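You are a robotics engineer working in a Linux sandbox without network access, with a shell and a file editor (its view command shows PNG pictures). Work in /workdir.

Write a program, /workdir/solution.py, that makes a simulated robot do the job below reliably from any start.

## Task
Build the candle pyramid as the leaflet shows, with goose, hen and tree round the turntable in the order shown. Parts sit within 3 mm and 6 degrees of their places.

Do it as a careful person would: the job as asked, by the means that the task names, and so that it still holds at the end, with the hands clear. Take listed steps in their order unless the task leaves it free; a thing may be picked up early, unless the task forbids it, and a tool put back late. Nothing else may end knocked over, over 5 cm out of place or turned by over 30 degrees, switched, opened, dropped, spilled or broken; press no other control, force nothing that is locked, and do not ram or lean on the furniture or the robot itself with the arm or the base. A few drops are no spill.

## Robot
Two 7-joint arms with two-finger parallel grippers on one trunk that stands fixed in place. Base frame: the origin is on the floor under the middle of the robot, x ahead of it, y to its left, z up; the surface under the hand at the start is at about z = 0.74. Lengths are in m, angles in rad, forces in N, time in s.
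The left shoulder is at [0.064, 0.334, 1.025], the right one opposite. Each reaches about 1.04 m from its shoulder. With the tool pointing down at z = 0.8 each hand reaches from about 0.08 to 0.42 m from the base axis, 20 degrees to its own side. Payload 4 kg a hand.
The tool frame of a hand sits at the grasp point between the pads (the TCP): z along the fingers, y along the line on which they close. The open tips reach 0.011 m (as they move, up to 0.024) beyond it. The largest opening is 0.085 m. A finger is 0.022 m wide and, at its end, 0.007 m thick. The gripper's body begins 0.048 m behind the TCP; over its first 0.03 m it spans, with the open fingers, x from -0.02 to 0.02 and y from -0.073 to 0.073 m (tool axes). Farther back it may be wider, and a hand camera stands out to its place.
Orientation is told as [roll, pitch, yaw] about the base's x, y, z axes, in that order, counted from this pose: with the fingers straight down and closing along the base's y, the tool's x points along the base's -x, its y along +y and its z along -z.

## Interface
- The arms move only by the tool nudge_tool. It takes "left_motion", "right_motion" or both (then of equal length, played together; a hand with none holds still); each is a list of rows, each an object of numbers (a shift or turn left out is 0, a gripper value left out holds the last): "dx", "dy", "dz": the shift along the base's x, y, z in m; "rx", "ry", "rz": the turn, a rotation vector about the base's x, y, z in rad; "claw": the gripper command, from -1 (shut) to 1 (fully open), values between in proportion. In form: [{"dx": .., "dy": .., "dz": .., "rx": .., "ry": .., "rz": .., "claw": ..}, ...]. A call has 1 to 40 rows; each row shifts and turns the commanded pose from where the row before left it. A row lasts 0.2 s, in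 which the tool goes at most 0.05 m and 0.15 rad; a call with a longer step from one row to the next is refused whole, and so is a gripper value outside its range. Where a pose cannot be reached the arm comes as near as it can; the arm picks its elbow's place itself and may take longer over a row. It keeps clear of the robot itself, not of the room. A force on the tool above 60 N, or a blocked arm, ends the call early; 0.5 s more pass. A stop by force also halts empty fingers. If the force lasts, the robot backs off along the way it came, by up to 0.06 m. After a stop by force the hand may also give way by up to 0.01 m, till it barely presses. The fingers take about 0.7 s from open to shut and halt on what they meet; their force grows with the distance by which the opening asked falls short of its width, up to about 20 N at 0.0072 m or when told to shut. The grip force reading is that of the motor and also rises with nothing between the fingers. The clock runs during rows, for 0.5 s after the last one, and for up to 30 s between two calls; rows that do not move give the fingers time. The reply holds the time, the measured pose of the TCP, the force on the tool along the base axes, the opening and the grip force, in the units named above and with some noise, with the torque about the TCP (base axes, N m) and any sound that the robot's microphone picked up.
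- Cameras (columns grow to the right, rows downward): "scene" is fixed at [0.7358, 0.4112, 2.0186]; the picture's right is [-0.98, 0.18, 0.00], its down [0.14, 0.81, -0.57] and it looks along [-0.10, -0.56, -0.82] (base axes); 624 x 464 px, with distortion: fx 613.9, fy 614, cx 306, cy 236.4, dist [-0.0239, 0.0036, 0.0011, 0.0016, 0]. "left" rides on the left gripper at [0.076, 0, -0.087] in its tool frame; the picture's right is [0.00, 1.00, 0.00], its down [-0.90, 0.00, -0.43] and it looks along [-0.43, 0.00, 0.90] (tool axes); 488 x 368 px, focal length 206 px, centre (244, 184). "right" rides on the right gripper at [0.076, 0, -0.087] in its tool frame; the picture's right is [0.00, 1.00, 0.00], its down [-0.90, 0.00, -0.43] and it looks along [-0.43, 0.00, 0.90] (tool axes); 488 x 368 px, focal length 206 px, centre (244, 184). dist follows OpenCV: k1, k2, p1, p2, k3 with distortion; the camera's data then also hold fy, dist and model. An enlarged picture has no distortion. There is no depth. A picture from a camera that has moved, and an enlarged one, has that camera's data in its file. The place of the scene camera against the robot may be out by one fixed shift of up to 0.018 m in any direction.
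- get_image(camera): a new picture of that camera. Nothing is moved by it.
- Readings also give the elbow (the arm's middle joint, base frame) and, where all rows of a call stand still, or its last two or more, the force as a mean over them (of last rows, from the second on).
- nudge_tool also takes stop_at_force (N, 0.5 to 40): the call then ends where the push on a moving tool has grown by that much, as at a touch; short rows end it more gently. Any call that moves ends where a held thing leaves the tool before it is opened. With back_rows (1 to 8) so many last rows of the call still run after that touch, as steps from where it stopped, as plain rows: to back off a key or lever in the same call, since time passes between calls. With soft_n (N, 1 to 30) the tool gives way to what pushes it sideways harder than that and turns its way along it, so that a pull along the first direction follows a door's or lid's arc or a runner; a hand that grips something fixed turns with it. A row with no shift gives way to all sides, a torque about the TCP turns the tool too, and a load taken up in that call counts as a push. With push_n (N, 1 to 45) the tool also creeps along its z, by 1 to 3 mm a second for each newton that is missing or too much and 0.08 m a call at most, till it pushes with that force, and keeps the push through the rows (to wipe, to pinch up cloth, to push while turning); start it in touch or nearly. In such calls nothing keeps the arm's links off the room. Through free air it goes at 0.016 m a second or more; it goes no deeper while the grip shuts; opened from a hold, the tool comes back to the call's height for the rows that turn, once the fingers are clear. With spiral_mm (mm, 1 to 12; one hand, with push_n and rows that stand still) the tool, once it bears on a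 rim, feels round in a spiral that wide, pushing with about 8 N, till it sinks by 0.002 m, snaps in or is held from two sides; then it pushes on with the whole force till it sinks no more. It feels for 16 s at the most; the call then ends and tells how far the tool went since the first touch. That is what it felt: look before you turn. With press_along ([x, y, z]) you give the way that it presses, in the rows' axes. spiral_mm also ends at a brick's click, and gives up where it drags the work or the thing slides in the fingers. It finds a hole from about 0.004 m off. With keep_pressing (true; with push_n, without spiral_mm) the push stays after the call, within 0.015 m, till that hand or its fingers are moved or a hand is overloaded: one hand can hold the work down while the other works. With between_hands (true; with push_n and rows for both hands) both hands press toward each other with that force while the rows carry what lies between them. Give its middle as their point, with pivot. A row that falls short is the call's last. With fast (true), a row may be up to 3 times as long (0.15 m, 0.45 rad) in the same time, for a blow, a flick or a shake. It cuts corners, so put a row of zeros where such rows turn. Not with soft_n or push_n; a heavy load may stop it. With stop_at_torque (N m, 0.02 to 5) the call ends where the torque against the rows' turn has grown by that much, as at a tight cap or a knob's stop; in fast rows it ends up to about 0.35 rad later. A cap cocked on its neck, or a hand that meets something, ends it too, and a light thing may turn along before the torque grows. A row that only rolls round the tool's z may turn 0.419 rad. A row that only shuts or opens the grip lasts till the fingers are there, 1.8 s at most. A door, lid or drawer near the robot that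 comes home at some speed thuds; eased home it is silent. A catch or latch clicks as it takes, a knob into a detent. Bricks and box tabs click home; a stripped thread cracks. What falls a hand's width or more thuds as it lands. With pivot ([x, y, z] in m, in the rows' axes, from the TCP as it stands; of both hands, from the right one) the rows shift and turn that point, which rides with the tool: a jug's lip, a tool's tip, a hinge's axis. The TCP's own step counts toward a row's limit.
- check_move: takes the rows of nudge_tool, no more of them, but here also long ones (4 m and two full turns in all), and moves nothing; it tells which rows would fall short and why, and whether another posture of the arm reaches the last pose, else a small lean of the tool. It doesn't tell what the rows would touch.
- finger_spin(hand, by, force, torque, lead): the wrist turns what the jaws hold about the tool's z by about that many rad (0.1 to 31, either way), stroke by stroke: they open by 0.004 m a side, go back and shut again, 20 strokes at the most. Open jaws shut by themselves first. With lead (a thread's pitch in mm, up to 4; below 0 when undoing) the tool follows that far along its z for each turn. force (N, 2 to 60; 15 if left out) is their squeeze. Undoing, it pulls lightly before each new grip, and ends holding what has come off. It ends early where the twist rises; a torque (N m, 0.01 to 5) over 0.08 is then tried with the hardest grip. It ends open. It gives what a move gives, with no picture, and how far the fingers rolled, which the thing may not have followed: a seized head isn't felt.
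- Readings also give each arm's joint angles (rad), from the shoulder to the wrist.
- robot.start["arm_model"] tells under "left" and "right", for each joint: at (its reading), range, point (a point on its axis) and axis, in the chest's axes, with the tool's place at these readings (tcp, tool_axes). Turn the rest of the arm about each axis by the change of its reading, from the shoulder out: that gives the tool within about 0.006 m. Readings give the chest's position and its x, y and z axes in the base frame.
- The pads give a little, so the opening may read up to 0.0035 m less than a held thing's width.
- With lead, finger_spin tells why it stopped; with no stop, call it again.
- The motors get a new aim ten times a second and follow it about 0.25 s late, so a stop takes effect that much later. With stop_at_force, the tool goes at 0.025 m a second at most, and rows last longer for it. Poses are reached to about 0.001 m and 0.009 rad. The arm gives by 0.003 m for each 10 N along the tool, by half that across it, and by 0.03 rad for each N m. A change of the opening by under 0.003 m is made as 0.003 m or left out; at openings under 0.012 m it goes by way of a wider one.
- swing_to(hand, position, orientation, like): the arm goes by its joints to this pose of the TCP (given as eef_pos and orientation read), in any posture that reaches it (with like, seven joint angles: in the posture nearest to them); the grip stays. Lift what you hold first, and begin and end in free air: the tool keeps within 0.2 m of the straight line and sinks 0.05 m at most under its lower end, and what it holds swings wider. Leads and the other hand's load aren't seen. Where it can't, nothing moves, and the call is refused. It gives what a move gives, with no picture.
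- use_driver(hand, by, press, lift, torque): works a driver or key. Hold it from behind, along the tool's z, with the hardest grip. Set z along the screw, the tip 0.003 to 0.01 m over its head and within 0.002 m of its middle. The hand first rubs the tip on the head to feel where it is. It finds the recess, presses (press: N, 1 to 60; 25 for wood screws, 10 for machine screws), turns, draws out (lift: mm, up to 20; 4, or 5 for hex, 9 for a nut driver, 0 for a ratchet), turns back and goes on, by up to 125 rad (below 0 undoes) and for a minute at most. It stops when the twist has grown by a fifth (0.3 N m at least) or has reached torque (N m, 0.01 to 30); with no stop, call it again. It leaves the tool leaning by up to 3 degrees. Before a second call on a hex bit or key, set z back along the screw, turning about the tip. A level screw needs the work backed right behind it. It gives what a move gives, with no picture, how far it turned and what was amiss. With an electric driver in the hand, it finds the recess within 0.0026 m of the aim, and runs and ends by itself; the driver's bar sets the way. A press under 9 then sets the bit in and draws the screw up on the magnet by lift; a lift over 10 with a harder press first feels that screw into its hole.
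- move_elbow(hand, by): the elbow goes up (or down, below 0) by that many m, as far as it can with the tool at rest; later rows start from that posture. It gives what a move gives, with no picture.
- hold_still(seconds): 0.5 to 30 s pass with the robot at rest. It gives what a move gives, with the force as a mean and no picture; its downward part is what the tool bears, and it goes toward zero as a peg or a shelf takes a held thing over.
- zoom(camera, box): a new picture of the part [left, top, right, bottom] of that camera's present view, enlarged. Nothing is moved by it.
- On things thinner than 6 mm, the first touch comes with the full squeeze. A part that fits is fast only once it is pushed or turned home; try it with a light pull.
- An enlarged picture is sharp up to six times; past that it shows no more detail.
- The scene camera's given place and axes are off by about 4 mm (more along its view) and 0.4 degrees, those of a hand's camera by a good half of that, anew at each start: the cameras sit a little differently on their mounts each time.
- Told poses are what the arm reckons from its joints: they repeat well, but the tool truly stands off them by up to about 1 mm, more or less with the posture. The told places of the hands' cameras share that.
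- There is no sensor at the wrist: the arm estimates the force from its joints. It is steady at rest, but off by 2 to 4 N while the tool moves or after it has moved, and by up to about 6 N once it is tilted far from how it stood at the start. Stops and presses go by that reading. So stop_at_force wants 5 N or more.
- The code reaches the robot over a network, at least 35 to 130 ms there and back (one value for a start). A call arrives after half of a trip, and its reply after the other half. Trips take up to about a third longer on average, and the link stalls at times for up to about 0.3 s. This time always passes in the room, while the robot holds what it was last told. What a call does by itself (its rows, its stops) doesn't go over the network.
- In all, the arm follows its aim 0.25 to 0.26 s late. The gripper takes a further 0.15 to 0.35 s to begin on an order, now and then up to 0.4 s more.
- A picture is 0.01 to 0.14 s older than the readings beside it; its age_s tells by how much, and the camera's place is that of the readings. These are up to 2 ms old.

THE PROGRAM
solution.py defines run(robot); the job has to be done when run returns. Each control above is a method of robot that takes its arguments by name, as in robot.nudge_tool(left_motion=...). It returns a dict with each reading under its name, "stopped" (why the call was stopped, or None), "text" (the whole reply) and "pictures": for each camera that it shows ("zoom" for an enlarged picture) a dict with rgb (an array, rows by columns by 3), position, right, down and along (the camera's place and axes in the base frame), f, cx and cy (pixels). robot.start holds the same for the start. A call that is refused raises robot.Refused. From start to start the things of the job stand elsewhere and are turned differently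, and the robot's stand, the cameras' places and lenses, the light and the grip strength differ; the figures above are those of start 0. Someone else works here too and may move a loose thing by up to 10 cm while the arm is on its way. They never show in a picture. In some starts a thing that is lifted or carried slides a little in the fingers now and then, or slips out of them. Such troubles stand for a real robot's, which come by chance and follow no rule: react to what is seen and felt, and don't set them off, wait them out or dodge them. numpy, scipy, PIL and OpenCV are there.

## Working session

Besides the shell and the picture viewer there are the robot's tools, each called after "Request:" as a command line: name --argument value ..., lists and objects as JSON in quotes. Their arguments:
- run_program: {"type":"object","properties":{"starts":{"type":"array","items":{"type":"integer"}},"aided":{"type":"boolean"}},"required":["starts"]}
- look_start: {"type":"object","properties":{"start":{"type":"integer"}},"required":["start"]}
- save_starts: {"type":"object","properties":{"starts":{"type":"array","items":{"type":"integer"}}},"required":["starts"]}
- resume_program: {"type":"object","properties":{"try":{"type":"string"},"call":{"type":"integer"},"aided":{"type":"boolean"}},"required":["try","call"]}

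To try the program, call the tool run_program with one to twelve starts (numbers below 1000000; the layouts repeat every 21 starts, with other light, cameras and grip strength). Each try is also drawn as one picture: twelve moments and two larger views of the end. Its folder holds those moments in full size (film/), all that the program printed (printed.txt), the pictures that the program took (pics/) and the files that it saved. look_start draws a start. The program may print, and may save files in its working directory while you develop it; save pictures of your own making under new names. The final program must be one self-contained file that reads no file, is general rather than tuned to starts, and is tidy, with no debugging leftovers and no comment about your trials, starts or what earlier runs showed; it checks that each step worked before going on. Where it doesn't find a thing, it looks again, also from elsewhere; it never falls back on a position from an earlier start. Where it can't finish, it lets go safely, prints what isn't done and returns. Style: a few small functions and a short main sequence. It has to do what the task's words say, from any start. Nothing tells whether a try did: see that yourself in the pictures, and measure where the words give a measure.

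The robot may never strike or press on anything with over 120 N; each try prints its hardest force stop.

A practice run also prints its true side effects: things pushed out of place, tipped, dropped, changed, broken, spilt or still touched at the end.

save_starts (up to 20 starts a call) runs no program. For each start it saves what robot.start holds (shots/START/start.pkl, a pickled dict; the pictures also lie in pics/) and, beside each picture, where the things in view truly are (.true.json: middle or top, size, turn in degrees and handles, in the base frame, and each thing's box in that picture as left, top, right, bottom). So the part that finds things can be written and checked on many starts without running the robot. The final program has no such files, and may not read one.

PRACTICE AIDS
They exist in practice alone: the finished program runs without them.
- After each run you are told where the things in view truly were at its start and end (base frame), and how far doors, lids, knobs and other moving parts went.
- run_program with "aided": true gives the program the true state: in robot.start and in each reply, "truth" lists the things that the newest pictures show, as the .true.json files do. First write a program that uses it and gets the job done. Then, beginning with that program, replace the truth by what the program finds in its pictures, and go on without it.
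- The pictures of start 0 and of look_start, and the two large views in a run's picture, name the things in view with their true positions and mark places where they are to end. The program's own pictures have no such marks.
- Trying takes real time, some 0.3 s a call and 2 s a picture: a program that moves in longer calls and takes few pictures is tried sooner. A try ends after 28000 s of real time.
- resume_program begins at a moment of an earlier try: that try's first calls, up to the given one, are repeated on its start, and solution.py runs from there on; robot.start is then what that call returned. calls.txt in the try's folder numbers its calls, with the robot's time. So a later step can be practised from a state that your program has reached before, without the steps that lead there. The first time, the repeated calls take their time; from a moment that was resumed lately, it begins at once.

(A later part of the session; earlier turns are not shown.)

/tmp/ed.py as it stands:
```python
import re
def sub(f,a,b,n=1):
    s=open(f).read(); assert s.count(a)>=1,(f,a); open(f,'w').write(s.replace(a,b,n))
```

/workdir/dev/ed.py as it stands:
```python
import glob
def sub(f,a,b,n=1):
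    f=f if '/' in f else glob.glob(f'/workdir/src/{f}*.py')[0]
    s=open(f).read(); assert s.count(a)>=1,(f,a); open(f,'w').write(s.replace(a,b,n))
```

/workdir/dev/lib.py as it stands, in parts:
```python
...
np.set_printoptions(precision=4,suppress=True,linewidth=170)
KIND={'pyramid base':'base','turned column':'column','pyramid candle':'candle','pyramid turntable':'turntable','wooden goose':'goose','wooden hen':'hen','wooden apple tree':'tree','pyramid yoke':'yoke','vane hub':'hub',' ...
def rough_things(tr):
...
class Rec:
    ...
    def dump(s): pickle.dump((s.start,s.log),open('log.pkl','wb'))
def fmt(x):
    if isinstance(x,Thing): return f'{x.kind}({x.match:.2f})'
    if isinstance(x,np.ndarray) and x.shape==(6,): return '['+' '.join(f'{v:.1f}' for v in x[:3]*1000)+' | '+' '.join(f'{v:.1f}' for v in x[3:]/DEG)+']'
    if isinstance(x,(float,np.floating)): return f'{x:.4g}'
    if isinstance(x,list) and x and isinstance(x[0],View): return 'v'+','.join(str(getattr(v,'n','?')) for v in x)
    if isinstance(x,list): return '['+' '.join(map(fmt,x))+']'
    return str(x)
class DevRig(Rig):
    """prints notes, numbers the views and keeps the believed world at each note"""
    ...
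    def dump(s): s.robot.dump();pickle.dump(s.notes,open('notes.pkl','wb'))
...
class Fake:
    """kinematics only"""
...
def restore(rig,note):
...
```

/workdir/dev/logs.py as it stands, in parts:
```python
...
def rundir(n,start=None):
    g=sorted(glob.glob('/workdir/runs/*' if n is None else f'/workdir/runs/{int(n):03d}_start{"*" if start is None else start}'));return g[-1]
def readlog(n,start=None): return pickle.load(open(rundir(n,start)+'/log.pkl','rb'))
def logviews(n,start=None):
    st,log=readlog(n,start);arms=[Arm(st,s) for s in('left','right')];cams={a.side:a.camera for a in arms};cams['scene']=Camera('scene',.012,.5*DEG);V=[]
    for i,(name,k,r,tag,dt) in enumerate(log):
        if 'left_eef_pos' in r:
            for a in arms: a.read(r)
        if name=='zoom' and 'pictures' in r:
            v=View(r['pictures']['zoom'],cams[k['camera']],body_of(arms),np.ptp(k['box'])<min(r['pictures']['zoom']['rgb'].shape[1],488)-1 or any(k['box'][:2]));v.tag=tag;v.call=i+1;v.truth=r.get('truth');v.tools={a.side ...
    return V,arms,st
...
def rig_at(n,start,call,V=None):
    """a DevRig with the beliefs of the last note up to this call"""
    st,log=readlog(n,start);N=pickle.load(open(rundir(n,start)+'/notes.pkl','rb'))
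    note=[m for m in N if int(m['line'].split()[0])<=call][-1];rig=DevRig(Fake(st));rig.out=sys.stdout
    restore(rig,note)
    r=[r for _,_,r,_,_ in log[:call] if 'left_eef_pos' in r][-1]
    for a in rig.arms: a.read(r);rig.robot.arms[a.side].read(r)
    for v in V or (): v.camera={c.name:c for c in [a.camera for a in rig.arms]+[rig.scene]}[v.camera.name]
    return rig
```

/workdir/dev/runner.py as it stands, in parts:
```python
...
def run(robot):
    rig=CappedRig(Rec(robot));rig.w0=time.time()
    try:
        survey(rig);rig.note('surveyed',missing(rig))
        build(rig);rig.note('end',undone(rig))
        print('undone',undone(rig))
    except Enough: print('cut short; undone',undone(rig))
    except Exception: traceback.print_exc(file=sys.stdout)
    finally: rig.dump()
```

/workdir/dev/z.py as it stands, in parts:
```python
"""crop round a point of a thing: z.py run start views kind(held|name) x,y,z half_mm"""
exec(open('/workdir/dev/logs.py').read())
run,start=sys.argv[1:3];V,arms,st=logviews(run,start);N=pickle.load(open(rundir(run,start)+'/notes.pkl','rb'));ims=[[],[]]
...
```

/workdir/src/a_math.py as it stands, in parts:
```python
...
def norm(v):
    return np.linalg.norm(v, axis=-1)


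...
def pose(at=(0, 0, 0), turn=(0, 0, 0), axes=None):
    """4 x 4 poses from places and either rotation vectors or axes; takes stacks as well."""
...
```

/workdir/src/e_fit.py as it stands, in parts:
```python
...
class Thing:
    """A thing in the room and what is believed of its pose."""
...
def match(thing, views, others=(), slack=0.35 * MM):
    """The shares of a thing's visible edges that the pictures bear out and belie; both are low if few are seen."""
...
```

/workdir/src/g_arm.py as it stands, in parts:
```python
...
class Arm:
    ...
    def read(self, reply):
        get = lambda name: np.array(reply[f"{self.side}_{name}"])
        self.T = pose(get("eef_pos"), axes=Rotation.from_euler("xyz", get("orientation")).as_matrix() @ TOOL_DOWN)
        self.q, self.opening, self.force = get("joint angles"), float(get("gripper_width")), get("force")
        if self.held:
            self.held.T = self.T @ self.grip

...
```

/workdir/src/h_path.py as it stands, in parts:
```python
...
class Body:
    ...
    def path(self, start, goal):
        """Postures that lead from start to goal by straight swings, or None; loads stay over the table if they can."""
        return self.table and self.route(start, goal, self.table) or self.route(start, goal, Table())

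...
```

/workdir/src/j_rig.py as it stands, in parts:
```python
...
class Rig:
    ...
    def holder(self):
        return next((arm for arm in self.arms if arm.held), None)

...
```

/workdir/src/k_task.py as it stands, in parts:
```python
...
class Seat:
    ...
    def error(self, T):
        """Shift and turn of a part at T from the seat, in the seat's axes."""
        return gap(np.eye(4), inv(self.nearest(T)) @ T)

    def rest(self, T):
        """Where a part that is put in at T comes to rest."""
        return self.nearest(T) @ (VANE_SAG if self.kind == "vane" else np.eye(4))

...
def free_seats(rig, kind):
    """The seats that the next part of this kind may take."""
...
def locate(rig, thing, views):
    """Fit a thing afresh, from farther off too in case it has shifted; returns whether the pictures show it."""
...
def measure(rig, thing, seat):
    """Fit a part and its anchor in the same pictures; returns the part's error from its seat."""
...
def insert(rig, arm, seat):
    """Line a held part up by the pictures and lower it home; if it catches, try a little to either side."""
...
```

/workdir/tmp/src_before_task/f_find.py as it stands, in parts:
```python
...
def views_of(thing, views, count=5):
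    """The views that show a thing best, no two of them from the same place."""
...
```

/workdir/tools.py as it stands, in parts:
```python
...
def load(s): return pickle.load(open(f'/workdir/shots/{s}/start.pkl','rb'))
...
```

View /workdir/tmp/v.png

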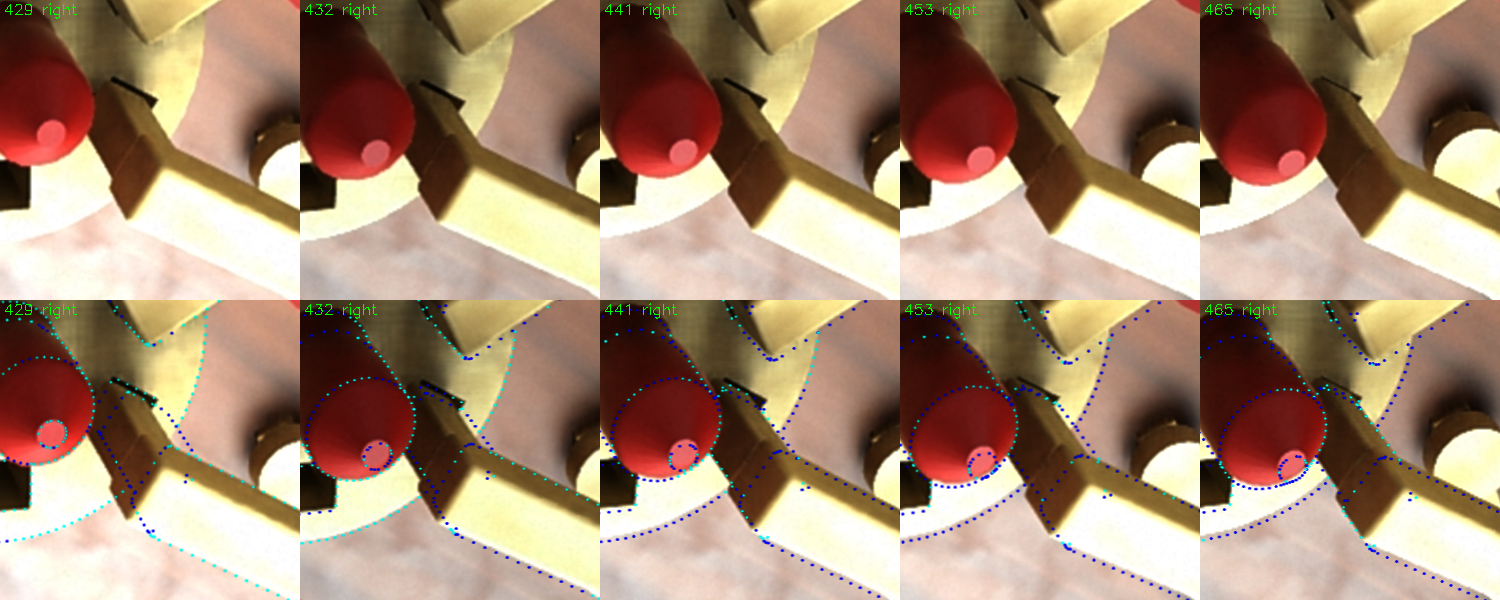

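```bash
cd /workdir; cat src/f_find.py
```

```text
# ---------------------------------------------------------------- finding things

# Which way is up, in a part's own frame, when it lies at rest. Whatever is not listed stands flat.
BIRD_RESTS = (Z, Z, Y, -Y, (1, 0, 0.15), (-0.6, 0, -0.1))
RESTS = {"turntable": (Z, (0.31, 0, 0.95), (0.95, 0, -0.33)), "yoke": (Z,), "column": (X, Z), "candle": (X, Z),
         "hub": (Z, Z, X, (0.67, 0, -0.74)), "tree": (Z, X), "goose": BIRD_RESTS, "hen": BIRD_RESTS,
         "vane": ((0, -0.91, 0.42), (0.14, -0.99, 0.06), (-0.19, -0.6, 0.78), (-0.08, 0.53, -0.85), (0, 0.9, -0.3),
                  (0.25, -0.4, 0.88))}
TELLING = {"turntable": RED, "yoke": RED, "hub": RED, "hen": RED, "goose": GREEN, "tree": GREEN, "candle": YELLOW}
# A point (mm) and an axis about which half a turn leaves a thing looking much the same.
LOOKALIKES = {"rack": (20 * X, Z), "goose": (Z, Z), "hen": (Z, Z), "vane": (5 * Z, X), "column": (65 * Z, X),
              "candle": (37 * Z, X)}
WAYS = polar(np.sqrt(1 - np.linspace(-1, 1, 150) ** 2), 137.5 * np.arange(150), np.linspace(-1, 1, 150))
FLAT = np.array([5 * MM, 5 * MM, 0.3 * MM, 0.1 * DEG, 0.1 * DEG, 8 * DEG])
FREE = np.repeat([5 * MM, 8 * DEG], 3)


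def colour_maps(rgb):
    """How much each pixel looks like wood, red, green, yellow, white and the bare table (0 to 1)."""
    level = np.log(cv2.GaussianBlur(rgb.astype(np.float32), (0, 0), 0.9) + 8)
    u, v, light = level[..., 0] - level[..., 1], level[..., 1] - level[..., 2], level[..., 1]
    soft = lambda *margins: np.clip(0.5 + np.min(margins, 0) / 0.08, 0, 1)
    glaring = soft(2 * (light - 5.52), v + 0.05, 3 * (0.015 - u))
    return np.stack([np.maximum(soft(v - 1.3 * u - 0.025, v - 0.14, u + 0.1, light - 3.6), 0.8 * glaring),
                     soft((u - v - 0.24) / 2),
                     soft(-u - 0.16, v - 0.08),
                     soft(v - 0.55 - 0.4 * u, v - 1.3 * u - 0.2, u + 0.1, (light - 4.3) / 3),
                     soft(0.12 - abs(u), 0.27 - abs(v), v - 1.3 * u + 0.04, (light - 4.45) / 3),
                     soft(1.3 * u + 0.03 - v, v - 0.3 * u + 0.04, light - 3.3)], -1)


def shadow(view, shapes, balls=(), margin=1):
    """The pixels that these shapes (each with its pose) and balls cover."""
    mask = np.zeros(view.rgb.shape[:2], np.uint8)
    for shape, T in shapes:
        pixel, depth = view.project(apply(T, shape.middle[None])[0])
        for solid in shape.solids if depth < 2 * shape.radius or view.shows(pixel, -2 * shape.radius * view.f / depth) else ():
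            pixels, depth = view.project(apply(T, solid.corners))
            if depth.min() > 0.008:
                cv2.fillConvexPoly(mask, cv2.convexHull(np.round(pixels).astype(np.int32)), 1)
    for middle, radius in balls:
        pixel, depth = view.project(middle)
        if depth > radius + 0.02:
            cv2.circle(mask, np.round(pixel).astype(int).tolist(), int(1.1 * radius * view.f / depth), 1, -1)
    return cv2.dilate(mask, np.ones((2 * margin + 1,) * 2, np.uint8)) > 0


def votes_of(view, things, table):
    """Each pixel's vote on each colour: 100 for, -100 against, -1 on or behind what is known, 0 if it cannot tell."""
    if "votes" not in view.cache:
        maps, (hands, *balls) = colour_maps(view.rgb), view.body
        doubt = 0.6 * maps[..., :BARE].max(-1, keepdims=True) * (1 - maps)
        votes = np.round(50 * (2 * maps - 1 + doubt)).astype(np.int8) * 2 | 1
        votes[shadow(view, hands, zip(*balls), 4)] = 0
        view.cache["votes"] = votes
    votes = view.cache["votes"].copy()
    votes[shadow(view, [(t.shape, t.T) for t in things]) & (votes[..., 0] != 0)] = -1
    votes[(votes > 0) & table.missed(view)[..., None]] = -1
    return np.pad(votes, ((1, 1), (1, 1), (0, 0)))


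@functools.cache
def probes_of(kind, count=120):
    """Points on a kind's skin and in the air round it: places, colours and their weights as seen from each of WAYS."""
    shape = SHAPES[kind]
    skin = shape.skin[(shape.skin[:, 6] != OTHER) & (shape.skin[:, 5] > -0.9) | (kind == "vane")]
    chance = np.bincount(skin[:, 7].astype(int))[skin[:, 7].astype(int)] ** -0.3
    inner = skin[CHANCE.choice(len(skin), count, p=chance / chance.sum())]
    offset = 2.5 * MM + 0.04 * shape.radius
    air = CHANCE.choice(skin, 8000)[:, :3] + 2 * offset * unit(CHANCE.normal(size=(8000, 3)))
    far, nearest = cKDTree(shape.skin[:, :3]).query(air)
    outer, out = shape.skin[nearest], unit(air - shape.skin[nearest, :3])
    outer[:, :3] += offset * out
    outer = outer[(far > offset) & ~shape.contains(air) & (outer[:, 6] != OTHER) & (out[:, 2] > -0.9)][:count]
    seen = [np.maximum(inner[:, 3:6] @ way, 0) * ~shape.hides(inner[:, :3] + 0.3 * MM * inner[:, 3:6], way) for way in WAYS]
    beside = [~shape.hides(outer[:, :3] + unit(outer[:, :3] - way), way) for way in WAYS]
    return [(p[:, :3], p[:, 6].astype(np.int32), np.float32(w)) for p, w in ((inner, seen), (outer, beside))]


class Table:
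    """The table's top: its height and, once it has been seen, its outline."""

    def __init__(self):
        self.height, self.sides = TABLE, np.array([[0, 0, -9.0]])

    def margin(self, points):
        """How far points lie inside the outline."""
        return -(points[..., :2] @ self.sides[:, :2].T + self.sides[:, 2]).max(-1)

    def missed(self, view):
        """The pixels that look past the table's edge."""
        pixels = grid(*[np.linspace(0, size - 1, 60) for size in view.size[::-1]])[:, ::-1]
        rays = np.c_[(pixels - view.centre) / view.f, np.ones(len(pixels))] @ view.T[:3, :3].T
        ground = view.T[:3, 3] + rays * (view.T[2, 3] - self.height) / np.maximum(-rays[:, 2:], 1e-3)
        return cv2.resize(self.margin(ground).reshape(60, 60), view.size.tolist()) < 0

    def cells(self, centre, radius, step, heights):
        span = np.arange(-radius, radius, step)
        cells = grid(span, span, heights) + [*centre[:2], self.height]
        return cells[(norm(cells[:, :2] - centre[:2]) < radius) & (self.margin(cells) > -0.01)]

    def trace(self, evidence, centre):
        """Take as the outline the rectangle round this place that holds most bare top and least else."""
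        span, centre, best = np.arange(-90, 91), np.r_[centre[:2], self.height], -np.inf
        cells = grid(span, span, [0])
        bare = np.float32(evidence.at(centre + 0.01 * cells, BARE) - 0.22).reshape(181, 181)
        for turn in yawed(np.arange(0, 180, 2) * DEG):
            worth, ends = sample(bare, apply(turn, cells)[:, 1::-1] + 90).reshape(181, 181), [[60, 120]]
            for _ in range(4):
                worth = worth.T
                sums = np.cumsum(worth[:, slice(*ends[-1])].sum(1))
                ends.append([sums[:80].argmin(), 100 + sums[100:].argmax()])
            if (total := np.diff(sums[ends[-1]])[0]) > best:
                best, corners = total, apply(turn, grid(span[ends[-1]], span[ends[-2]], [0]))
        self.sides = ConvexHull((centre + 0.01 * corners)[:, :2]).equations


class Evidence:
    """What some pictures tell by their colours, apart from the things that are known already."""

    def __init__(self, views, things, table):
        self.views, self.things, self.table = views, things, table
        self.votes = [votes_of(view, things, table) for view in views]
        self.ground = np.full((800, 800), table.height)
        for thing in things:
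            if thing.kind in ("base", "stand", "rack"):
                points = apply(thing.T, thing.shape.skin[:, :3])
                np.maximum.at(self.ground, self.under(points), points[:, 2] - MM)

    @staticmethod
    def under(points):
        cells = (points[..., :2] / (4 * MM) + 400).astype(int).clip(0, 799)
        return cells[..., 0], cells[..., 1]

    def lift(self, kind, poses):
        """How far a kind in each of these poses hovers over the table and the holders."""
        hull = SHAPES[kind].hull
        points = apply(poses, np.vstack([hull[::len(hull) // 40 + 1], probes_of(kind)[0][0][:30]]))
        return (points[..., 2] - self.ground[self.under(points)]).min(1)

    def read(self, k, poses, points, colours):
        """The votes of one view on points, with their colours, that ride with each of these poses."""
        view, votes = self.views[k], self.votes[k]
        lens = np.array([[view.f, 0, view.centre[0] + 1.5], [0, view.f, view.centre[1] + 1.5], [0, 0, 1]])
        rows = (lens @ inv(view.T)[:3] @ poses).astype(np.float32).transpose(1, 0, 2)
        x, y, depth = rows @ np.c_[points, np.ones(len(points))].T.astype(np.float32)
        scale = 1 / np.maximum(depth, np.float32(MM))
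        x, y = ((v * scale).clip(0, size + 1).astype(np.int32) for v, size in zip((x, y), view.size.tolist()))
        return votes.ravel().take((y * votes.shape[1] + x) * votes.shape[2] + colours) * np.float32(0.01)

    def at(self, points, colour, least=-1):
        """The pictures' mean vote on a colour at these points; weak where few of them can tell."""
        votes = np.vstack([self.read(k, np.eye(4)[None], points, colour) for k in range(len(self.views))])
        return np.maximum(votes, least).sum(0) / ((votes != 0).sum(0) + 0.3 * len(self.views) ** 0.5)

    def score(self, kind, poses, count=None):
        """How well each pose of a kind fills out a patch of its colours, with none to spare (1 at best)."""
        sums = np.zeros((2, 2, len(poses)))
        middles = poses[:, :3, :3] @ SHAPES[kind].middle + poses[:, :3, 3]
        for k, view in enumerate(self.views):
            i = np.nonzero(view.shows(view.project(middles)[0], -20))[0]
            ways = (np.einsum("ij,ijk->ik", view.T[:3, 3] - middles[i], poses[i, :3, :3]) @ WAYS.T).argmax(1)
            for outer, (points, colours, weights) in enumerate(probes_of(kind) if len(i) else ()):
                votes = self.read(k, poses[i], points[:count], colours[:count])
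                weights = weights[ways, :count] * (votes != 0)
                sums[outer][:, i] += (weights * (np.maximum(votes, 0) if outer else votes)).mean(1), weights.mean(1)
        inside, outside = sums[:, 0] / (sums[:, 1] + [[0.06 * len(self.views) ** 0.5], [0.01]])
        return inside - 0.7 * outside


def guesses(kind, evidence, centre, radius, count=20000):
    """Random poses at rest or leaning, each with a point of its most telling colour where that colour is seen."""
    skin, colour, loose = SHAPES[kind].skin, TELLING.get(kind, WOOD), kind in RESTS
    step = max(4 * MM, radius / 110)
    cells = evidence.table.cells(centre, radius, step, np.arange(0.005, 0.055, 0.012))
    chance = evidence.at(cells, colour, 0) ** 4 + 1e-12
    cells = cells[CHANCE.choice(len(cells), count, p=chance / chance.sum())]
    ups = CHANCE.choice(unit(RESTS.get(kind, [Z])), count)
    ups = unit(ups + loose * CHANCE.normal(size=ups.shape) * CHANCE.choice([0.02, 0.1, 0.25], (count, 1)))
    poses = yawed(CHANCE.uniform(0, 2 * np.pi, count)) @ pose(turn=unit(np.cross(ups, Z)) * np.arccos(ups[:, 2:]))
    marks = CHANCE.choice(skin[skin[:, 6] == colour, :3], count)
    poses = pose(cells + CHANCE.uniform(-step, step, cells.shape) / 2) @ poses @ pose(-marks)
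    lift = evidence.lift(kind, poses)
    poses[:, 2, 3] -= np.where(CHANCE.random(count) < 0.3, np.minimum(lift, 0), lift)
    poses[:, 2, 3] = poses[:, 2, 3] if loose else evidence.table.height
    return poses


def distinct(kind, poses, scores, count, apart):
    """The best poses that lie at least so far apart."""
    marks, kept = apply(poses, probes_of(kind)[0][0][:25]), []
    for i in np.argsort(-scores)[:40 * count]:
        if len(kept) < count and all(norm(marks[i][:, None] - marks[k]).min(1).mean() > apart for k in kept):
            kept.append(i)
    return poses[kept]


def climb(kind, evidence, poses):
    """Let each pose climb to the best score near it by random steps; returns poses and scores."""
    middle, every, loose = SHAPES[kind].skin[:, :3].mean(0), np.arange(len(poses)), kind in RESTS
    freedom = np.repeat([1, 1 / SHAPES[kind].radius], 3) * (1 if loose else np.array([1, 1, 0, 0, 0, 1]))
    for size in np.geomspace(8 * MM, 1 * MM, 11):
        steps = CHANCE.normal(size=(len(poses), 30, 6)) * size * freedom * (CHANCE.random((len(poses), 30, 6)) < 0.6)
        steps[:, 0] = 0
        tries = moved((poses @ pose(middle))[:, None], steps) @ pose(-middle)
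        tries[:, -6:] = poses[:, None] @ yawed(CHANCE.uniform(0, 2 * np.pi, (len(poses), 6)))
        tries = tries.reshape(-1, 4, 4)
        lift = evidence.lift(kind, tries) * loose
        tries[:, 2, 3] -= np.minimum(lift, 0)
        scores = (evidence.score(kind, tries) - 2 * np.clip(lift, 0, 0.03)).reshape(len(poses), -1)
        poses = tries.reshape(len(poses), -1, 4, 4)[every, scores.argmax(1)]
    return poses, scores.max(1)


def edge_votes(view, poses, edges, blur=1.1):
    """How much of a change of colour lies along these edges of a thing in each of its poses."""
    pixels, normals, _ = edge_normals(view, apply(poses, edges[:, :3]), edges[:, 3:6] @ poses[:, :3, :3].transpose(0, 2, 1))
    sides = [sample(view.smooth(blur), pixels + 1.3 * k * blur * normals) for k in (1, -1)]
    change = norm(sides[0] - sides[1])
    return (change / (change + 0.1) * view.shows(pixels)).sum(1)


def shake(thing, views, others, spread):
    """Try random steps of about this spread, then smaller ones, for the pose whose edges lie best on the pictures'."""
    middle = pose(thing.shape.skin[:, :3].mean(0))
    for size in (1, 0.7, 0.5, 0.3):
        outlines = [(view, contour(thing, view, others, 35)) for view in views]
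        for _ in range(4):
            steps = CHANCE.normal(size=(100, 6)) * size * spread * (CHANCE.random((100, 6)) < 0.6)
            poses = np.vstack([[thing.T], moved(thing.T @ middle, steps) @ inv(middle)])
            votes = sum(edge_votes(view, poses, edges, max(1, 2 * MM * size * view.f / view.project(thing.T[:3, 3])[1]))
                        for view, edges in outlines if len(edges))
            thing.T = poses[np.argmax(votes)]


def best_spin(thing, views):
    """Turn a round thing about its z till the rims of its holes lie on edges in the pictures."""
    poses = thing.T @ yawed(np.arange(-60, 60, 2) * DEG)
    above = [view for view in views if (view.T[:3, 3] - thing.T[:3, 3]) @ thing.T[:3, 2] > 0]
    if above:
        thing.T = poses[sum(edge_votes(view, poses, thing.shape.rims) for view in above).argmax()]


def views_of(thing, views, count=5):
    """The views that show a thing best, no two of them from the same place."""
    points, chosen = apply(thing.T, probes_of(thing.kind)[0][0][:30]), {}
    for view in views:
        pixels, depth = view.project(points)
        shown = points[view.shows(pixels)]
        if len(shown) > 10:
            worth = in_sight(view.T[:3, 3], shown, [], view.body).sum() * min(view.f / depth.mean(), 1500) ** 0.5
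            place = tuple(view.told[:3, 3].round(2))
            chosen[place] = max(chosen.get(place, (0, None)), (worth, view), key=lambda c: c[0])
    return [view for worth, view in sorted(chosen.values(), key=lambda c: -c[0])[:count] if worth]


def judge(kind, poses, evidence):
    """Fit a thing to the edges from each of these poses; returns the one that the pictures bear out best."""
    best, spread = None, FREE if kind in RESTS else FLAT
    for T in poses:
        thing = Thing(kind, T)
        views = views_of(thing, evidence.views)
        shake(thing, views, evidence.things, spread * np.repeat([0.8, min(1.5, 0.05 / thing.shape.radius)], 3))
        fit([thing], views, [spread], evidence.things, 3 * MM)
        if kind in ("base", "turntable", "hub"):
            best_spin(thing, views)
            fit([thing], views, [spread], evidence.things, 3 * MM)
        thing.score = thing.match + 0.5 * evidence.score(kind, thing.T[None])[0]
        if not best or thing.score > best.score:
            best = thing
        if best.match > 0.85:
            break
    return best


def find(kind, evidence, centre, radius):
    """The likeliest thing of a kind within radius of a place, apart from the known things."""
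    poses = guesses(kind, evidence, centre, radius)
    poses = poses[np.argsort(-evidence.score(kind, poses, 40))[:2000]]
    poses, scores = climb(kind, evidence, distinct(kind, poses, evidence.score(kind, poses), 24, 3 * MM))
    good = scores > scores.max() - 0.15
    thing = judge(kind, distinct(kind, poses[good], scores[good], 6, 2 * MM), evidence)
    if kind in LOOKALIKES:
        middle, axis = LOOKALIKES[kind]
        flipped = judge(kind, [thing.T @ pose(middle * MM, np.pi * axis) @ pose(-middle * MM)], evidence)
        thing = max(thing, flipped, key=lambda t: t.score)
    return thing


def find_leaflet(evidence, centre):
    """The leaflet, by its foot: a white strip that faces the robot with bare table before and beside it."""
    span, step, centre = np.arange(-70, 71), 0.008, np.r_[centre[:2], evidence.table.height]
    white = (evidence.at(grid(span, span, [0]) * step + centre, WHITE)
             - evidence.at(grid(span, span, [0]) * step + centre, BARE)).reshape(len(span), -1)
    strip = grid((0.008, 0.03), np.linspace(-0.2, 0.2, 11), [0])
    bare = np.vstack([strip * [-1, 1, 1], grid((0.005, 0.02, 0.035), (-0.225, -0.245, 0.225, 0.245), [0])])
    places, best = grid(span[30:-30], span[30:-30], [0]), (-np.inf, None)
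    for turn in yawed(np.arctan2(centre[1], centre[0]) + np.arange(-75, 76, 2) * DEG):
        cells = [np.round(places[:, None] + apply(turn, p) / step).astype(int).clip(-70, 70) + 70 for p in (strip, bare)]
        inside, outside = (white[c[..., 0], c[..., 1]].mean(1) for c in cells)
        k = (inside - outside).argmax()
        best = max(best, (inside[k] - outside[k], pose(places[k] * step + centre) @ turn), key=lambda b: b[0])
    leaflet = Thing("leaflet", best[1])
    fit([leaflet], evidence.views, [FLAT * [1, 1, 1, 1, 1, 0.2]], evidence.things, 10 * MM)
    return leaflet
```

```bash
cd /workdir; export OPENBLAS_NUM_THREADS=1; cat > dev/bench.py <<'E'
"""measure events of the logged runs: events(run,start) yields (rig,thing,seat,views,note); rig holds the beliefs before the event"""
exec(open('/workdir/dev/logs.py').read())
def events(run,start,calls=None,kinds=None):
    V,_,st=logviews(run,start);st,log=readlog(run,start);N=pickle.load(open(rundir(run,start)+'/notes.pkl','rb'))
    for i,n in enumerate(N):
        w=n['line'].split();call=int(w[0])
        if w[3]!='measure' or calls and call not in calls or kinds and w[4].split('(')[0] not in kinds: continue
        before=[m for m in N[:i] if int(m['line'].split()[0])<call][-1]
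        if len(before['things'])!=len(n['things']): continue
        rig=DevRig(Fake(st));rig.note=lambda *a:None;restore(rig,before)
        after=N[i+1];kind=w[4].split('(')[0]
        r=[r for _,_,r,_,_ in log[:call] if 'left_eef_pos' in r][-1]
        for a,h in zip(rig.arms,n['hands']):
            if not h[0]: a.held=None
            a.read(r)
        views=[V[k] for k in n['views']]
        for v in views: v.camera={c.name:c for c in [a.camera for a in rig.arms]+[rig.scene]}[v.camera.name];v.cache={}
        if 'error' not in after['line']: continue
        j=after['focus'][0];thing=rig.things[j];thing.seat=None
        seat=min(free_seats(rig,kind),key=lambda s:norm(s.error(thing.T)[:3]))
        if not rig.holder() and n['seats'][j]: thing.T=seat.rest(thing.T)
        old=seat.error(inv(inv(seat.anchor.T))@inv(after['things'][rig.things.index(seat.anchor)][1])@after['things'][j][1])
        rig.pictures=lambda *a:views
        yield rig,thing,seat,views,call,old
E
cat > dev/b1.py <<'E'
exec(open('/workdir/dev/bench.py').read())
for rig,thing,seat,views,call,old in events(16,11,[1037,1049,1085]):
    print(call,fmt(old));hub=seat.anchor;locate(rig,hub,views);others=[t for t in rig.things if t not in(thing,hub)]
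    for dx in (0,-2,-3,-4):
        tr=[Thing('vane',thing.T@pose(dx*MM*X)),Thing('hub',hub.T)]
        se=fit(tr,views,[LOOSE,PLAY['hub']],others,2.5*MM)
        print(dx,fmt(tr),fmt(gap(np.eye(4),inv(seat.local)@inv(tr[1].T)@tr[0].T)),[round(match(tr[0],[v],tr+others)[0],2) for v in views])
    for v in views:
        tr=[Thing('vane',thing.T@pose(-2*MM*X)),Thing('hub',hub.T)]
        se=fit(tr,[v],[LOOSE,PLAY['hub']],others,2.5*MM);print('  ',v.camera.name,fmt(tr),fmt(gap(thing.T,tr[0].T)),fmt(gap(hub.T,tr[1].T)),fmt(gap(np.eye(4),inv(seat.local)@inv(tr[1].T)@tr[0].T)))
E
python3 dev/b1.py
```

```text
1037 [0.2 0.3 23.0 | 0.8 -0.4 -0.1]
0 [vane(0.66) hub(0.73)] [0.5 0.4 23.4 | 0.8 -0.3 -0.2] [np.float64(0.84), np.float64(0.39), np.float64(0.58)]
-2 [vane(0.65) hub(0.75)] [-3.5 0.1 22.5 | 1.3 -0.7 0.3] [np.float64(0.76), np.float64(0.63), np.float64(0.34)]
-3 [vane(0.65) hub(0.74)] [-3.6 0.1 22.5 | 1.3 -0.8 0.4] [np.float64(0.75), np.float64(0.59), np.float64(0.36)]
-4 [vane(0.65) hub(0.75)] [-3.7 0.1 22.5 | 1.3 -0.8 0.4] [np.float64(0.76), np.float64(0.64), np.float64(0.37)]
   left [vane(0.83) hub(0.49)] [-0.2 -1.0 -0.2 | 0.5 0.3 0.6] [-0.2 0.4 -0.0 | -0.4 0.0 -0.7] [-1.3 -0.6 22.6 | 1.3 -1.1 1.0]
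   right [vane(0.77) hub(0.83)] [-1.1 -2.4 -2.1 | 0.1 0.6 0.4] [-0.2 0.1 0.1 | 0.1 -0.1 -0.0] [-2.3 -0.5 20.5 | 1.0 -0.2 0.3]
   scene [vane(0.75) hub(0.59)] [0.1 -0.8 -0.9 | -0.3 0.4 0.0] [0.3 -0.8 0.2 | 0.2 0.3 0.6] [-0.1 0.7 21.7 | 0.2 -0.0 -0.7]
1049 [-0.0 0.3 21.9 | 1.0 -0.8 0.6]
0 [vane(0.70) hub(0.79)] [-1.2 0.1 21.2 | 0.3 -0.1 -0.3] [np.float64(0.43), np.float64(0.23), np.float64(0.68)]
-2 [vane(0.66) hub(0.80)] [-1.2 -0.0 21.0 | 0.0 -0.2 -0.4] [np.float64(0.35), np.float64(0.24), np.float64(0.58)]
-3 [vane(0.60) hub(0.81)] [-3.7 -0.2 20.4 | 1.0 -1.0 0.2] [np.float64(0.79), np.float64(0.27), np.float64(0.38)]
-4 [vane(0.60) hub(0.80)] [-4.1 -0.1 20.8 | 1.0 -0.8 0.1] [np.float64(0.64), np.float64(0.44), np.float64(0.33)]
   left [vane(0.76) hub(0.72)] [-0.8 -0.2 0.2 | 0.8 0.4 0.2] [1.5 -0.8 0.3 | 0.7 -0.4 0.3] [-0.5 2.8 21.7 | 1.0 -0.0 -0.2]
   right [vane(0.80) hub(0.81)] [-1.4 -2.8 -2.3 | 0.2 0.6 0.1] [-0.3 0.1 -0.2 | -0.1 -0.0 0.1] [-2.9 -0.6 19.7 | 0.9 -0.3 -0.2]
   scene [vane(0.76) hub(0.79)] [-0.1 -1.0 -0.6 | -0.2 0.6 -0.1] [0.6 -0.2 0.1 | 0.4 -0.0 -1.7] [-0.9 1.6 21.2 | 0.3 0.3 1.4]
1085 [-0.6 0.2 19.7 | -0.2 1.1 -0.9]
0 [vane(0.76) hub(0.81)] [-0.4 0.0 19.2 | -0.2 0.9 -0.7] [np.float64(0.31), np.float64(0.14), np.float64(0.59)]
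-2 [vane(0.74) hub(0.82)] [-0.9 0.2 19.6 | -0.2 1.1 -0.8] [np.float64(0.32), np.float64(0.16), np.float64(0.54)]
-3 [vane(0.73) hub(0.82)] [-1.0 0.3 19.7 | -0.2 0.9 -0.8] [np.float64(0.33), np.float64(0.18), np.float64(0.5)]
-4 [vane(0.62) hub(0.81)] [-2.7 0.6 20.4 | -0.0 0.9 -0.6] [np.float64(0.64), np.float64(0.42), np.float64(0.39)]
   left [vane(0.76) hub(0.57)] [-0.9 -1.5 -0.3 | 0.3 -0.1 0.3] [0.4 0.3 0.1 | -0.8 0.1 1.2] [-1.6 -2.0 20.2 | 0.6 -1.1 0.2]
   right [vane(0.77) hub(0.82)] [-1.5 -0.9 -2.4 | -1.4 1.2 -2.0] [-0.5 0.0 0.2 | 0.1 0.2 0.2] [0.1 -0.5 18.0 | -0.1 1.6 -1.1]
   scene [vane(0.77) hub(0.75)] [-1.6 -0.8 -0.1 | -1.7 1.5 -2.6] [0.9 -0.3 0.3 | -0.1 -0.2 -0.3] [-0.8 0.8 20.1 | 0.4 2.2 -1.1]
```

```bash
cd /workdir; export OPENBLAS_NUM_THREADS=1; cat > dev/b2.py <<'E'
exec(open('/workdir/dev/bench.py').read())
for slip in ((0.4,0.03),(1,0.1),(2,0.2)):
  VIEW_SLIP=np.repeat([slip[0]*MM,slip[1]*DEG],3);print(slip)
  for run,start,calls in ((16,11,[1037,1049,1065,1081,226,257,260,317]),(15,44,[295,301]),(14,4,[446,543,549])):
    for rig,thing,seat,views,call,old in events(run,start,calls):
        L=[];rig.note=lambda *a:L.append(a);t0=time.time()
        try: e=measure(rig,thing,seat)
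        except Trouble as t: print(call,t);continue
        print(call,fmt(old),fmt(e),fmt(list(L[-2][1:3])),len(views),'%.1f'%(time.time()-t0))
E
python3 dev/b2.py
```

```text
(0.4, 0.03)
257 [1.9 1.2 22.2 | 3.0 -0.2 -0.2] [2.4 0.5 28.2 | 4.1 1.0 -10.5] [hen(0.74) turntable(0.58)] 2 0.5
260 [-3.3 -2.7 -10.7 | -14.1 -8.8 5.7] [0.1 -0.3 6.8 | -0.3 -0.8 -3.4] [hen(0.43) turntable(0.56)] 2 0.7
317 [0.2 0.1 7.2 | 0.2 -0.5 -0.1] [0.2 0.1 7.2 | 0.2 -0.5 -0.1] [hen(0.69) turntable(0.49)] 2 0.5
1037 [0.2 0.3 23.0 | 0.8 -0.4 -0.1] [0.2 0.3 23.0 | 0.8 -0.4 -0.1] [vane(0.67) hub(0.73)] 3 0.9
1049 [-0.0 0.3 21.9 | 1.0 -0.8 0.6] [-0.1 0.4 22.0 | 1.0 -0.7 0.5] [vane(0.59) hub(0.80)] 3 0.8
1065 [-1.4 0.3 20.7 | 0.0 -0.2 -0.8] [-1.4 0.3 20.7 | 0.0 -0.2 -0.8] [vane(0.67) hub(0.81)] 3 0.7
1081 [-0.3 1.2 22.0 | 0.5 -1.6 0.2] [-0.3 1.2 22.0 | 0.5 -1.6 0.2] [vane(0.60) hub(0.77)] 3 0.8
295 [0.0 -0.6 14.4 | 0.2 0.1 0.0] [0.0 -0.6 14.4 | 0.2 0.1 0.0] [column(0.65) base(0.70)] 2 0.5
301 [-0.6 1.1 15.4 | 0.2 0.1 -0.0] [-0.6 1.1 15.4 | 0.2 0.1 -0.0] [column(0.65) base(0.70)] 2 0.3
446 [0.3 0.4 18.9 | 0.2 -0.2 0.0] [0.3 0.4 18.9 | 0.2 -0.2 0.0] [candle(0.72) base(0.76)] 3 0.4
543 [-1.0 0.6 19.4 | 0.2 -0.3 -0.0] [4.1 -0.1 20.4 | 0.3 1.4 0.0] [hub(0.88) turntable(0.66)] 2 0.2
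549 [-0.8 0.8 18.3 | 0.6 0.3 0.0] [5.5 0.0 19.3 | 0.8 2.4 0.0] [hub(0.88) turntable(0.65)] 2 0.2
(1, 0.1)
257 [1.9 1.2 22.2 | 3.0 -0.2 -0.2] [1.8 0.6 28.3 | 4.7 1.9 -12.2] [hen(0.72) turntable(0.69)] 2 0.3
260 [-3.3 -2.7 -10.7 | -14.1 -8.8 5.7] [0.0 -0.5 6.5 | -0.4 -0.4 -4.7] [hen(0.42) turntable(0.66)] 2 0.5
317 [0.2 0.1 7.2 | 0.2 -0.5 -0.1] [-0.5 0.2 6.9 | 0.4 0.6 -2.3] [hen(0.74) turntable(0.59)] 2 0.4
1037 [0.2 0.3 23.0 | 0.8 -0.4 -0.1] [-1.3 -0.9 18.8 | 0.5 -0.9 0.4] [vane(0.84) hub(0.82)] 3 0.5
1049 [-0.0 0.3 21.9 | 1.0 -0.8 0.6] [-2.4 -0.6 18.9 | 1.4 -0.4 -0.1] [vane(0.78) hub(0.84)] 3 0.6
1065 [-1.4 0.3 20.7 | 0.0 -0.2 -0.8] [-2.1 -0.6 18.8 | 1.8 0.0 -1.1] [vane(0.77) hub(0.80)] 3 0.6
1081 [-0.3 1.2 22.0 | 0.5 -1.6 0.2] [-2.3 0.0 18.9 | 1.8 -0.9 -0.3] [vane(0.77) hub(0.80)] 3 0.7
295 [0.0 -0.6 14.4 | 0.2 0.1 0.0] [0.1 -0.6 14.4 | -0.0 0.1 -0.0] [column(0.65) base(0.69)] 2 0.4
301 [-0.6 1.1 15.4 | 0.2 0.1 -0.0] [-0.6 1.1 15.4 | 0.2 0.1 0.0] [column(0.66) base(0.68)] 2 0.4
446 [0.3 0.4 18.9 | 0.2 -0.2 0.0] [0.3 0.4 18.9 | 0.2 -0.3 0.0] [candle(0.74) base(0.76)] 3 0.4
543 [-1.0 0.6 19.4 | 0.2 -0.3 -0.0] [3.7 -0.0 20.4 | 0.4 1.4 -0.0] [hub(0.88) turntable(0.73)] 2 0.2
549 [-0.8 0.8 18.3 | 0.6 0.3 0.0] [5.3 0.0 19.2 | 0.8 2.4 -0.0] [hub(0.88) turntable(0.73)] 2 0.2
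(2, 0.2)
257 [1.9 1.2 22.2 | 3.0 -0.2 -0.2] [1.8 0.6 28.2 | 4.5 2.0 -12.6] [hen(0.70) turntable(0.69)] 2 0.3
260 [-3.3 -2.7 -10.7 | -14.1 -8.8 5.7] [0.2 0.0 12.3 | 1.3 1.8 -12.3] [hen(0.72) turntable(0.67)] 2 0.3
317 [0.2 0.1 7.2 | 0.2 -0.5 -0.1] [-0.5 0.2 6.9 | 0.4 -0.2 -1.9] [hen(0.74) turntable(0.61)] 2 0.4
1037 [0.2 0.3 23.0 | 0.8 -0.4 -0.1] [-1.4 -0.9 18.8 | 0.5 -0.8 0.4] [vane(0.84) hub(0.82)] 3 0.5
1049 [-0.0 0.3 21.9 | 1.0 -0.8 0.6] [-2.5 -0.6 19.3 | 0.4 -0.3 -0.0] [vane(0.83) hub(0.82)] 3 0.3
1065 [-1.4 0.3 20.7 | 0.0 -0.2 -0.8] [-2.2 -0.5 18.9 | 1.7 0.1 -1.0] [vane(0.79) hub(0.80)] 3 0.3
1081 [-0.3 1.2 22.0 | 0.5 -1.6 0.2] [-2.3 -0.1 18.9 | 1.7 -0.9 -0.6] [vane(0.78) hub(0.79)] 3 0.5
295 [0.0 -0.6 14.4 | 0.2 0.1 0.0] [0.1 -0.6 14.4 | -0.3 0.1 -0.0] [column(0.70) base(0.66)] 2 0.4
301 [-0.6 1.1 15.4 | 0.2 0.1 -0.0] [-0.9 0.7 15.4 | 0.2 0.3 0.0] [column(0.70) base(0.68)] 2 0.3
446 [0.3 0.4 18.9 | 0.2 -0.2 0.0] [0.3 0.4 18.9 | 0.2 -0.4 0.0] [candle(0.75) base(0.77)] 3 0.4
543 [-1.0 0.6 19.4 | 0.2 -0.3 -0.0] [3.7 -0.0 20.4 | 0.4 1.4 -0.0] [hub(0.88) turntable(0.71)] 2 0.2
549 [-0.8 0.8 18.3 | 0.6 0.3 0.0] [5.3 0.1 19.2 | 0.9 2.4 0.0] [hub(0.88) turntable(0.70)] 2 0.2
```

```bash
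cd /workdir; export OPENBLAS_NUM_THREADS=1; cat > dev/c1.py <<'E'
"""reference calibration from all views of the base; saves tmp/calRUN_START.pkl"""
exec(open('/workdir/dev/logs.py').read())
VIEW_SLIP=np.repeat([0.7*MM,0.07*DEG],3)
for run,start in eval(sys.argv[1]):
    V,arms,st=logviews(run,start);N=pickle.load(open(rundir(run,start)+'/notes.pkl','rb'))
    n0=[n for n in N if 'surveyed' in n['line']][0];cams={v.camera.name:v.camera for v in V}
    for k,c in cams.items(): c.fix=n0['fix'][k]
    base=Thing(*n0['things'][0]);T0=base.T
    idx=[i for n in N if n['line'].split()[3]=='measure' and ' base(' in n['line'] for i in n['views']]+[n for n in N if n['line'].split()[3]=='base'][0]['views']
    sel={}
    for i in idx: sel[tuple((V[i].told[:3,3]/.03).round())+(V[i].camera.name=='scene' and i//60,)]=V[i]
    views=list(sel.values());others=[Thing(k,T) for k,T in n0['things'][1:]]
    for r in (4,3,2): fit([base],views,[FLAT*[1,1,10,1,1,1]],[],r*MM,True)
    tr=[t for t in st['truth'] if t['name']=='pyramid base'][0]['centre']
    print(run,start,len(views),'true',tr[:2],'first',T0[:3,3],'ref',base.T[:3,3],fmt(base))
    for k,c in cams.items(): print('   ',k,fmt(gap(np.eye(4),n0['fix'][k])),'->',fmt(gap(np.eye(4),c.fix)))
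    pickle.dump((base.T,{k:c.fix for k,c in cams.items()}),open(f'tmp/cal{run}_{start}.pkl','wb'))
E
python3 dev/c1.py "[(16,11),(16,16),(16,44),(15,22)]" > tmp/c1a.txt & python3 dev/c1.py "[(15,26),(15,44),(14,3),(14,4)]"; wait; cat tmp/c1a.txt
```

```text
15 26 42 true [0.651, -0.412] first [ 0.6522 -0.4126  0.7392] ref [ 0.6521 -0.4124  0.7398] base(0.65)
    scene [5.9 -9.8 5.6 | -0.0 -0.0 -0.2] -> [2.7 -11.9 8.4 | -0.1 0.2 -0.3]
    left [0.9 -1.7 3.9 | 0.2 -0.0 0.2] -> [1.0 -1.8 4.0 | 0.2 -0.1 0.3]
    right [-1.1 1.2 -4.1 | -0.0 0.1 0.2] -> [-0.4 1.2 -4.1 | -0.0 -0.0 0.2]
15 44 48 true [0.702, 0.131] first [0.7023 0.1322 0.7392] ref [0.7021 0.1318 0.7395] base(0.63)
    scene [8.0 -11.3 7.0 | -0.2 -0.0 0.3] -> [8.2 -12.7 9.4 | -0.2 -0.0 0.4]
    left [-1.3 0.7 -0.3 | -0.0 -0.0 0.0] -> [-0.7 1.4 0.2 | 0.1 -0.1 0.0]
    right [0.6 -1.4 6.1 | -0.2 0.0 -0.1] -> [0.1 -0.8 6.3 | -0.1 0.0 -0.1]
14 3 43 true [0.704, 0.106] first [0.7037 0.1059 0.7401] ref [0.7041 0.1062 0.7397] base(0.61)
    scene [-5.6 6.6 -9.8 | 0.0 -0.2 0.3] -> [-5.9 10.6 -6.3 | 0.1 -0.2 0.1]
    left [-1.1 -0.9 3.3 | 0.0 -0.3 -0.0] -> [-1.3 -0.1 4.0 | 0.1 -0.2 -0.1]
    right [1.6 1.8 0.6 | -0.0 -0.0 0.1] -> [1.1 1.0 1.2 | -0.0 0.1 -0.0]
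14 4 40 true [0.713, 0.113] first [0.7142 0.1146 0.7395] ref [0.7136 0.1138 0.7402] base(0.67)
    scene [10.7 -2.2 1.8 | -0.1 -0.1 -0.2] -> [12.1 -1.5 2.2 | -0.1 -0.2 -0.1]
    left [-1.2 0.3 1.0 | 0.2 0.2 -0.1] -> [-1.6 -0.7 0.3 | 0.1 0.2 -0.2]
    right [-2.1 -1.3 -0.1 | -0.1 0.1 -0.2] -> [-1.7 -1.6 -0.6 | -0.3 0.1 -0.2]
16 11 42 true [0.651, -0.438] first [ 0.6514 -0.4398  0.7382] ref [ 0.6507 -0.4396  0.7395] base(0.63)
    scene [8.4 -1.8 0.3 | 0.1 -0.1 -0.2] -> [7.6 -0.3 2.4 | 0.2 -0.0 -0.3]
    left [1.9 -0.8 -0.8 | 0.0 -0.4 0.2] -> [2.2 -0.4 -2.0 | 0.1 -0.3 0.1]
    right [-0.9 -0.3 -4.6 | 0.0 -0.1 -0.1] -> [-0.7 1.0 -5.2 | 0.1 -0.1 -0.2]
16 16 42 true [0.473, 0.721] first [0.4737 0.7223 0.738 ] ref [0.4729 0.7212 0.7393] base(0.65)
    scene [-15.0 2.6 4.0 | 0.3 0.1 0.1] -> [-12.8 -0.4 2.9 | 0.2 -0.1 0.2]
    left [1.9 0.3 -4.8 | -0.0 -0.2 0.1] -> [1.4 1.1 -6.0 | -0.0 -0.2 0.0]
    right [1.7 1.8 4.8 | -0.0 0.0 -0.2] -> [0.8 2.1 3.2 | -0.1 0.0 -0.1]
16 44 44 true [0.702, 0.131] first [0.7021 0.1319 0.7394] ref [0.7021 0.1317 0.7397] base(0.61)
    scene [7.7 -10.6 6.6 | -0.1 0.0 0.3] -> [8.9 -12.8 9.3 | -0.2 -0.0 0.3]
    left [-0.7 0.3 -0.7 | -0.1 -0.1 -0.0] -> [-0.8 1.6 0.2 | 0.1 -0.0 -0.1]
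    right [0.2 -1.7 5.6 | -0.3 0.1 -0.1] -> [-0.2 -1.1 6.2 | -0.2 0.1 -0.1]
15 22 42 true [0.651, 0.102] first [0.6505 0.1029 0.7391] ref [0.6503 0.1023 0.739 ] base(0.62)
    scene [1.5 8.3 -8.2 | 0.1 -0.1 0.1] -> [5.7 10.9 -4.8 | 0.1 -0.2 0.1]
    left [2.2 -1.7 0.1 | -0.2 -0.0 -0.4] -> [1.7 -1.4 1.0 | -0.1 0.0 -0.5]
    right [-0.6 -2.4 4.1 | -0.3 -0.1 0.2] -> [0.4 -2.7 4.8 | -0.3 -0.1 0.2]
```

```bash
cd /workdir; export OPENBLAS_NUM_THREADS=1; cat > dev/c2.py <<'E'
exec(open('/workdir/dev/logs.py').read())
for run,start in eval(sys.argv[1]):
    V,arms,st=logviews(run,start);N=pickle.load(open(rundir(run,start)+'/notes.pkl','rb'));Tb,ref=pickle.load(open(f'tmp/cal{run}_{start}.pkl','rb'))
    n0=[n for n in N if 'calib' in n['line']][0];cams={v.camera.name:v.camera for v in V};call=int(n0['line'].split()[0])
    close=[V[i] for i in [n for n in N if n['line'].split()[3]=='base'][0]['views']];views=[v for v in V if v.call<=call and v.enlarged];line=f'{run} {start}'
    for slip in ((.4,.03),(.7,.07),(1,.1)):
        VIEW_SLIP=np.repeat([slip[0]*MM,slip[1]*DEG],3)
        for c in cams.values(): c.fix=np.eye(4)
        cams['scene'].fix=n0['fix']['scene']
        flat=[Thing(k,T) for k,T in n0['things']];things=list(flat);flat=[t for t in flat if t.kind!='leaflet']
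        for t in flat: t.T[2,3]=.74
        fit(flat[:1],close,[FLAT],reach=6*MM,calibrate=True)
        for t in flat: t.T[2,3]=flat[0].T[2,3]
        best=[view for thing in flat for view in views_of(thing,views,12)]
        for reach in (7*MM,4*MM): fit(flat,list(dict.fromkeys(best)),[FLAT]*len(flat),things,reach,calibrate=True)
        line+=' |'+' z%.1f '%(flat[0].T[2,3]*1000-740)+' '.join('%.1f'%(1000*norm((cams[k].fix-ref[k])[:3]@[0,0,d,1])) for k,d in(('left',.2),('right',.2),('scene',1.3)))
    print(line,flush=True)
E
python3 dev/c2.py "[(16,11),(16,16),(16,44),(15,22)]" > tmp/c1a.txt & python3 dev/c2.py "[(15,26),(15,44),(14,3),(14,4)]"; wait; cat tmp/c1a.txt
```

```text
15 26 | z-0.0 0.9 0.7 3.2 | z0.0 1.0 0.9 3.4 | z0.1 1.1 1.0 3.5
15 44 | z-0.3 1.0 0.8 2.6 | z-0.1 1.3 1.0 2.8 | z0.0 1.5 1.1 3.0
14 3 | z0.1 0.9 0.9 3.1 | z0.1 1.1 1.2 3.6 | z0.2 1.2 1.3 3.9
14 4 | z0.1 0.7 0.5 1.0 | z0.1 0.7 0.5 1.1 | z0.2 0.8 0.5 1.1
16 11 | z-0.5 0.5 0.9 3.2 | z-0.2 0.7 1.2 3.5 | z-0.1 0.9 1.3 3.6
16 16 | z-0.3 0.6 0.8 0.4 | z0.0 0.8 0.7 0.7 | z0.1 0.9 0.8 0.9
16 44 | z-0.2 1.4 1.0 2.7 | z0.0 1.6 1.2 2.8 | z0.1 1.7 1.2 2.9
15 22 | z-0.1 1.5 2.0 3.7 | z0.0 1.9 2.3 4.2 | z0.1 2.0 2.4 4.5
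```

```bash
cd /workdir; export OPENBLAS_NUM_THREADS=1; python3 - <<'E'
import sys;sys.path.insert(0,'dev')
from ed import sub
sub('a_math',"VIEW_SLIP = np.repeat([0.4 * MM, 0.03 * DEG], 3)    # how far","VIEW_SLIP = np.repeat([1 * MM, 0.1 * DEG], 3)       # how far")
sub('e_fit',"""    prior = np.concatenate(list(spreads) + [c.spread for c in cameras] + [VIEW_SLIP] * len(slipping)) ** -2.0
""","""    slips = [VIEW_SLIP * (0.4 if calibrate else 1)] * len(slipping)
    prior = np.concatenate(list(spreads) + [c.spread for c in cameras] + slips) ** -2.0
""")
sub('l_survey',"""        fit([base], close, [FLAT], reach=6 * MM, calibrate=True)
""","""        base.T[2, 3] = TABLE
        fit([base], close, [FLAT], reach=6 * MM, calibrate=True)
""")
E
cat > dev/b3.py <<'E'
"""all measure events, old against new"""
exec(open('/workdir/dev/bench.py').read())
for run,start in eval(sys.argv[1]):
    M={};t0=time.time()
    for rig,thing,seat,views,call,old in events(run,start):
        L=[];rig.note=lambda *a:L.append(a)
        try: e=measure(rig,thing,seat)
        except Trouble as t: print(run,start,call,t);continue
        a,b=L[-2][1:3];M.setdefault(a.kind,[]).append((a.match,b.match))
        if a.match<.55 or b.match<.5 or norm((e-old)[:3])>1.5*MM or norm((e-old)[3:])>3*DEG: print(run,start,call,'held' if rig.holder() else 'free',fmt(old),fmt(e),fmt([a,b]),len(views))
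    print(run,start,'%.0fs'%(time.time()-t0),' '.join(f'{k[:4]} {np.mean(v,0)[0]:.2f}/{np.mean(v,0)[1]:.2f}' for k,v in M.items()),flush=True)
E
python3 dev/b3.py "[(16,11),(15,22)]" > tmp/c1a.txt & python3 dev/b3.py "[(16,16),(16,44),(15,26)]"; wait; cat tmp/c1a.txt
```

```text
Still running in the background as job /tmp/bash_jobs.1000/4e92dca39f2c (pid 6450).bash:  6455 Killed                     python3 dev/b3.py "[(16,16),(16,44),(15,26)]"
```

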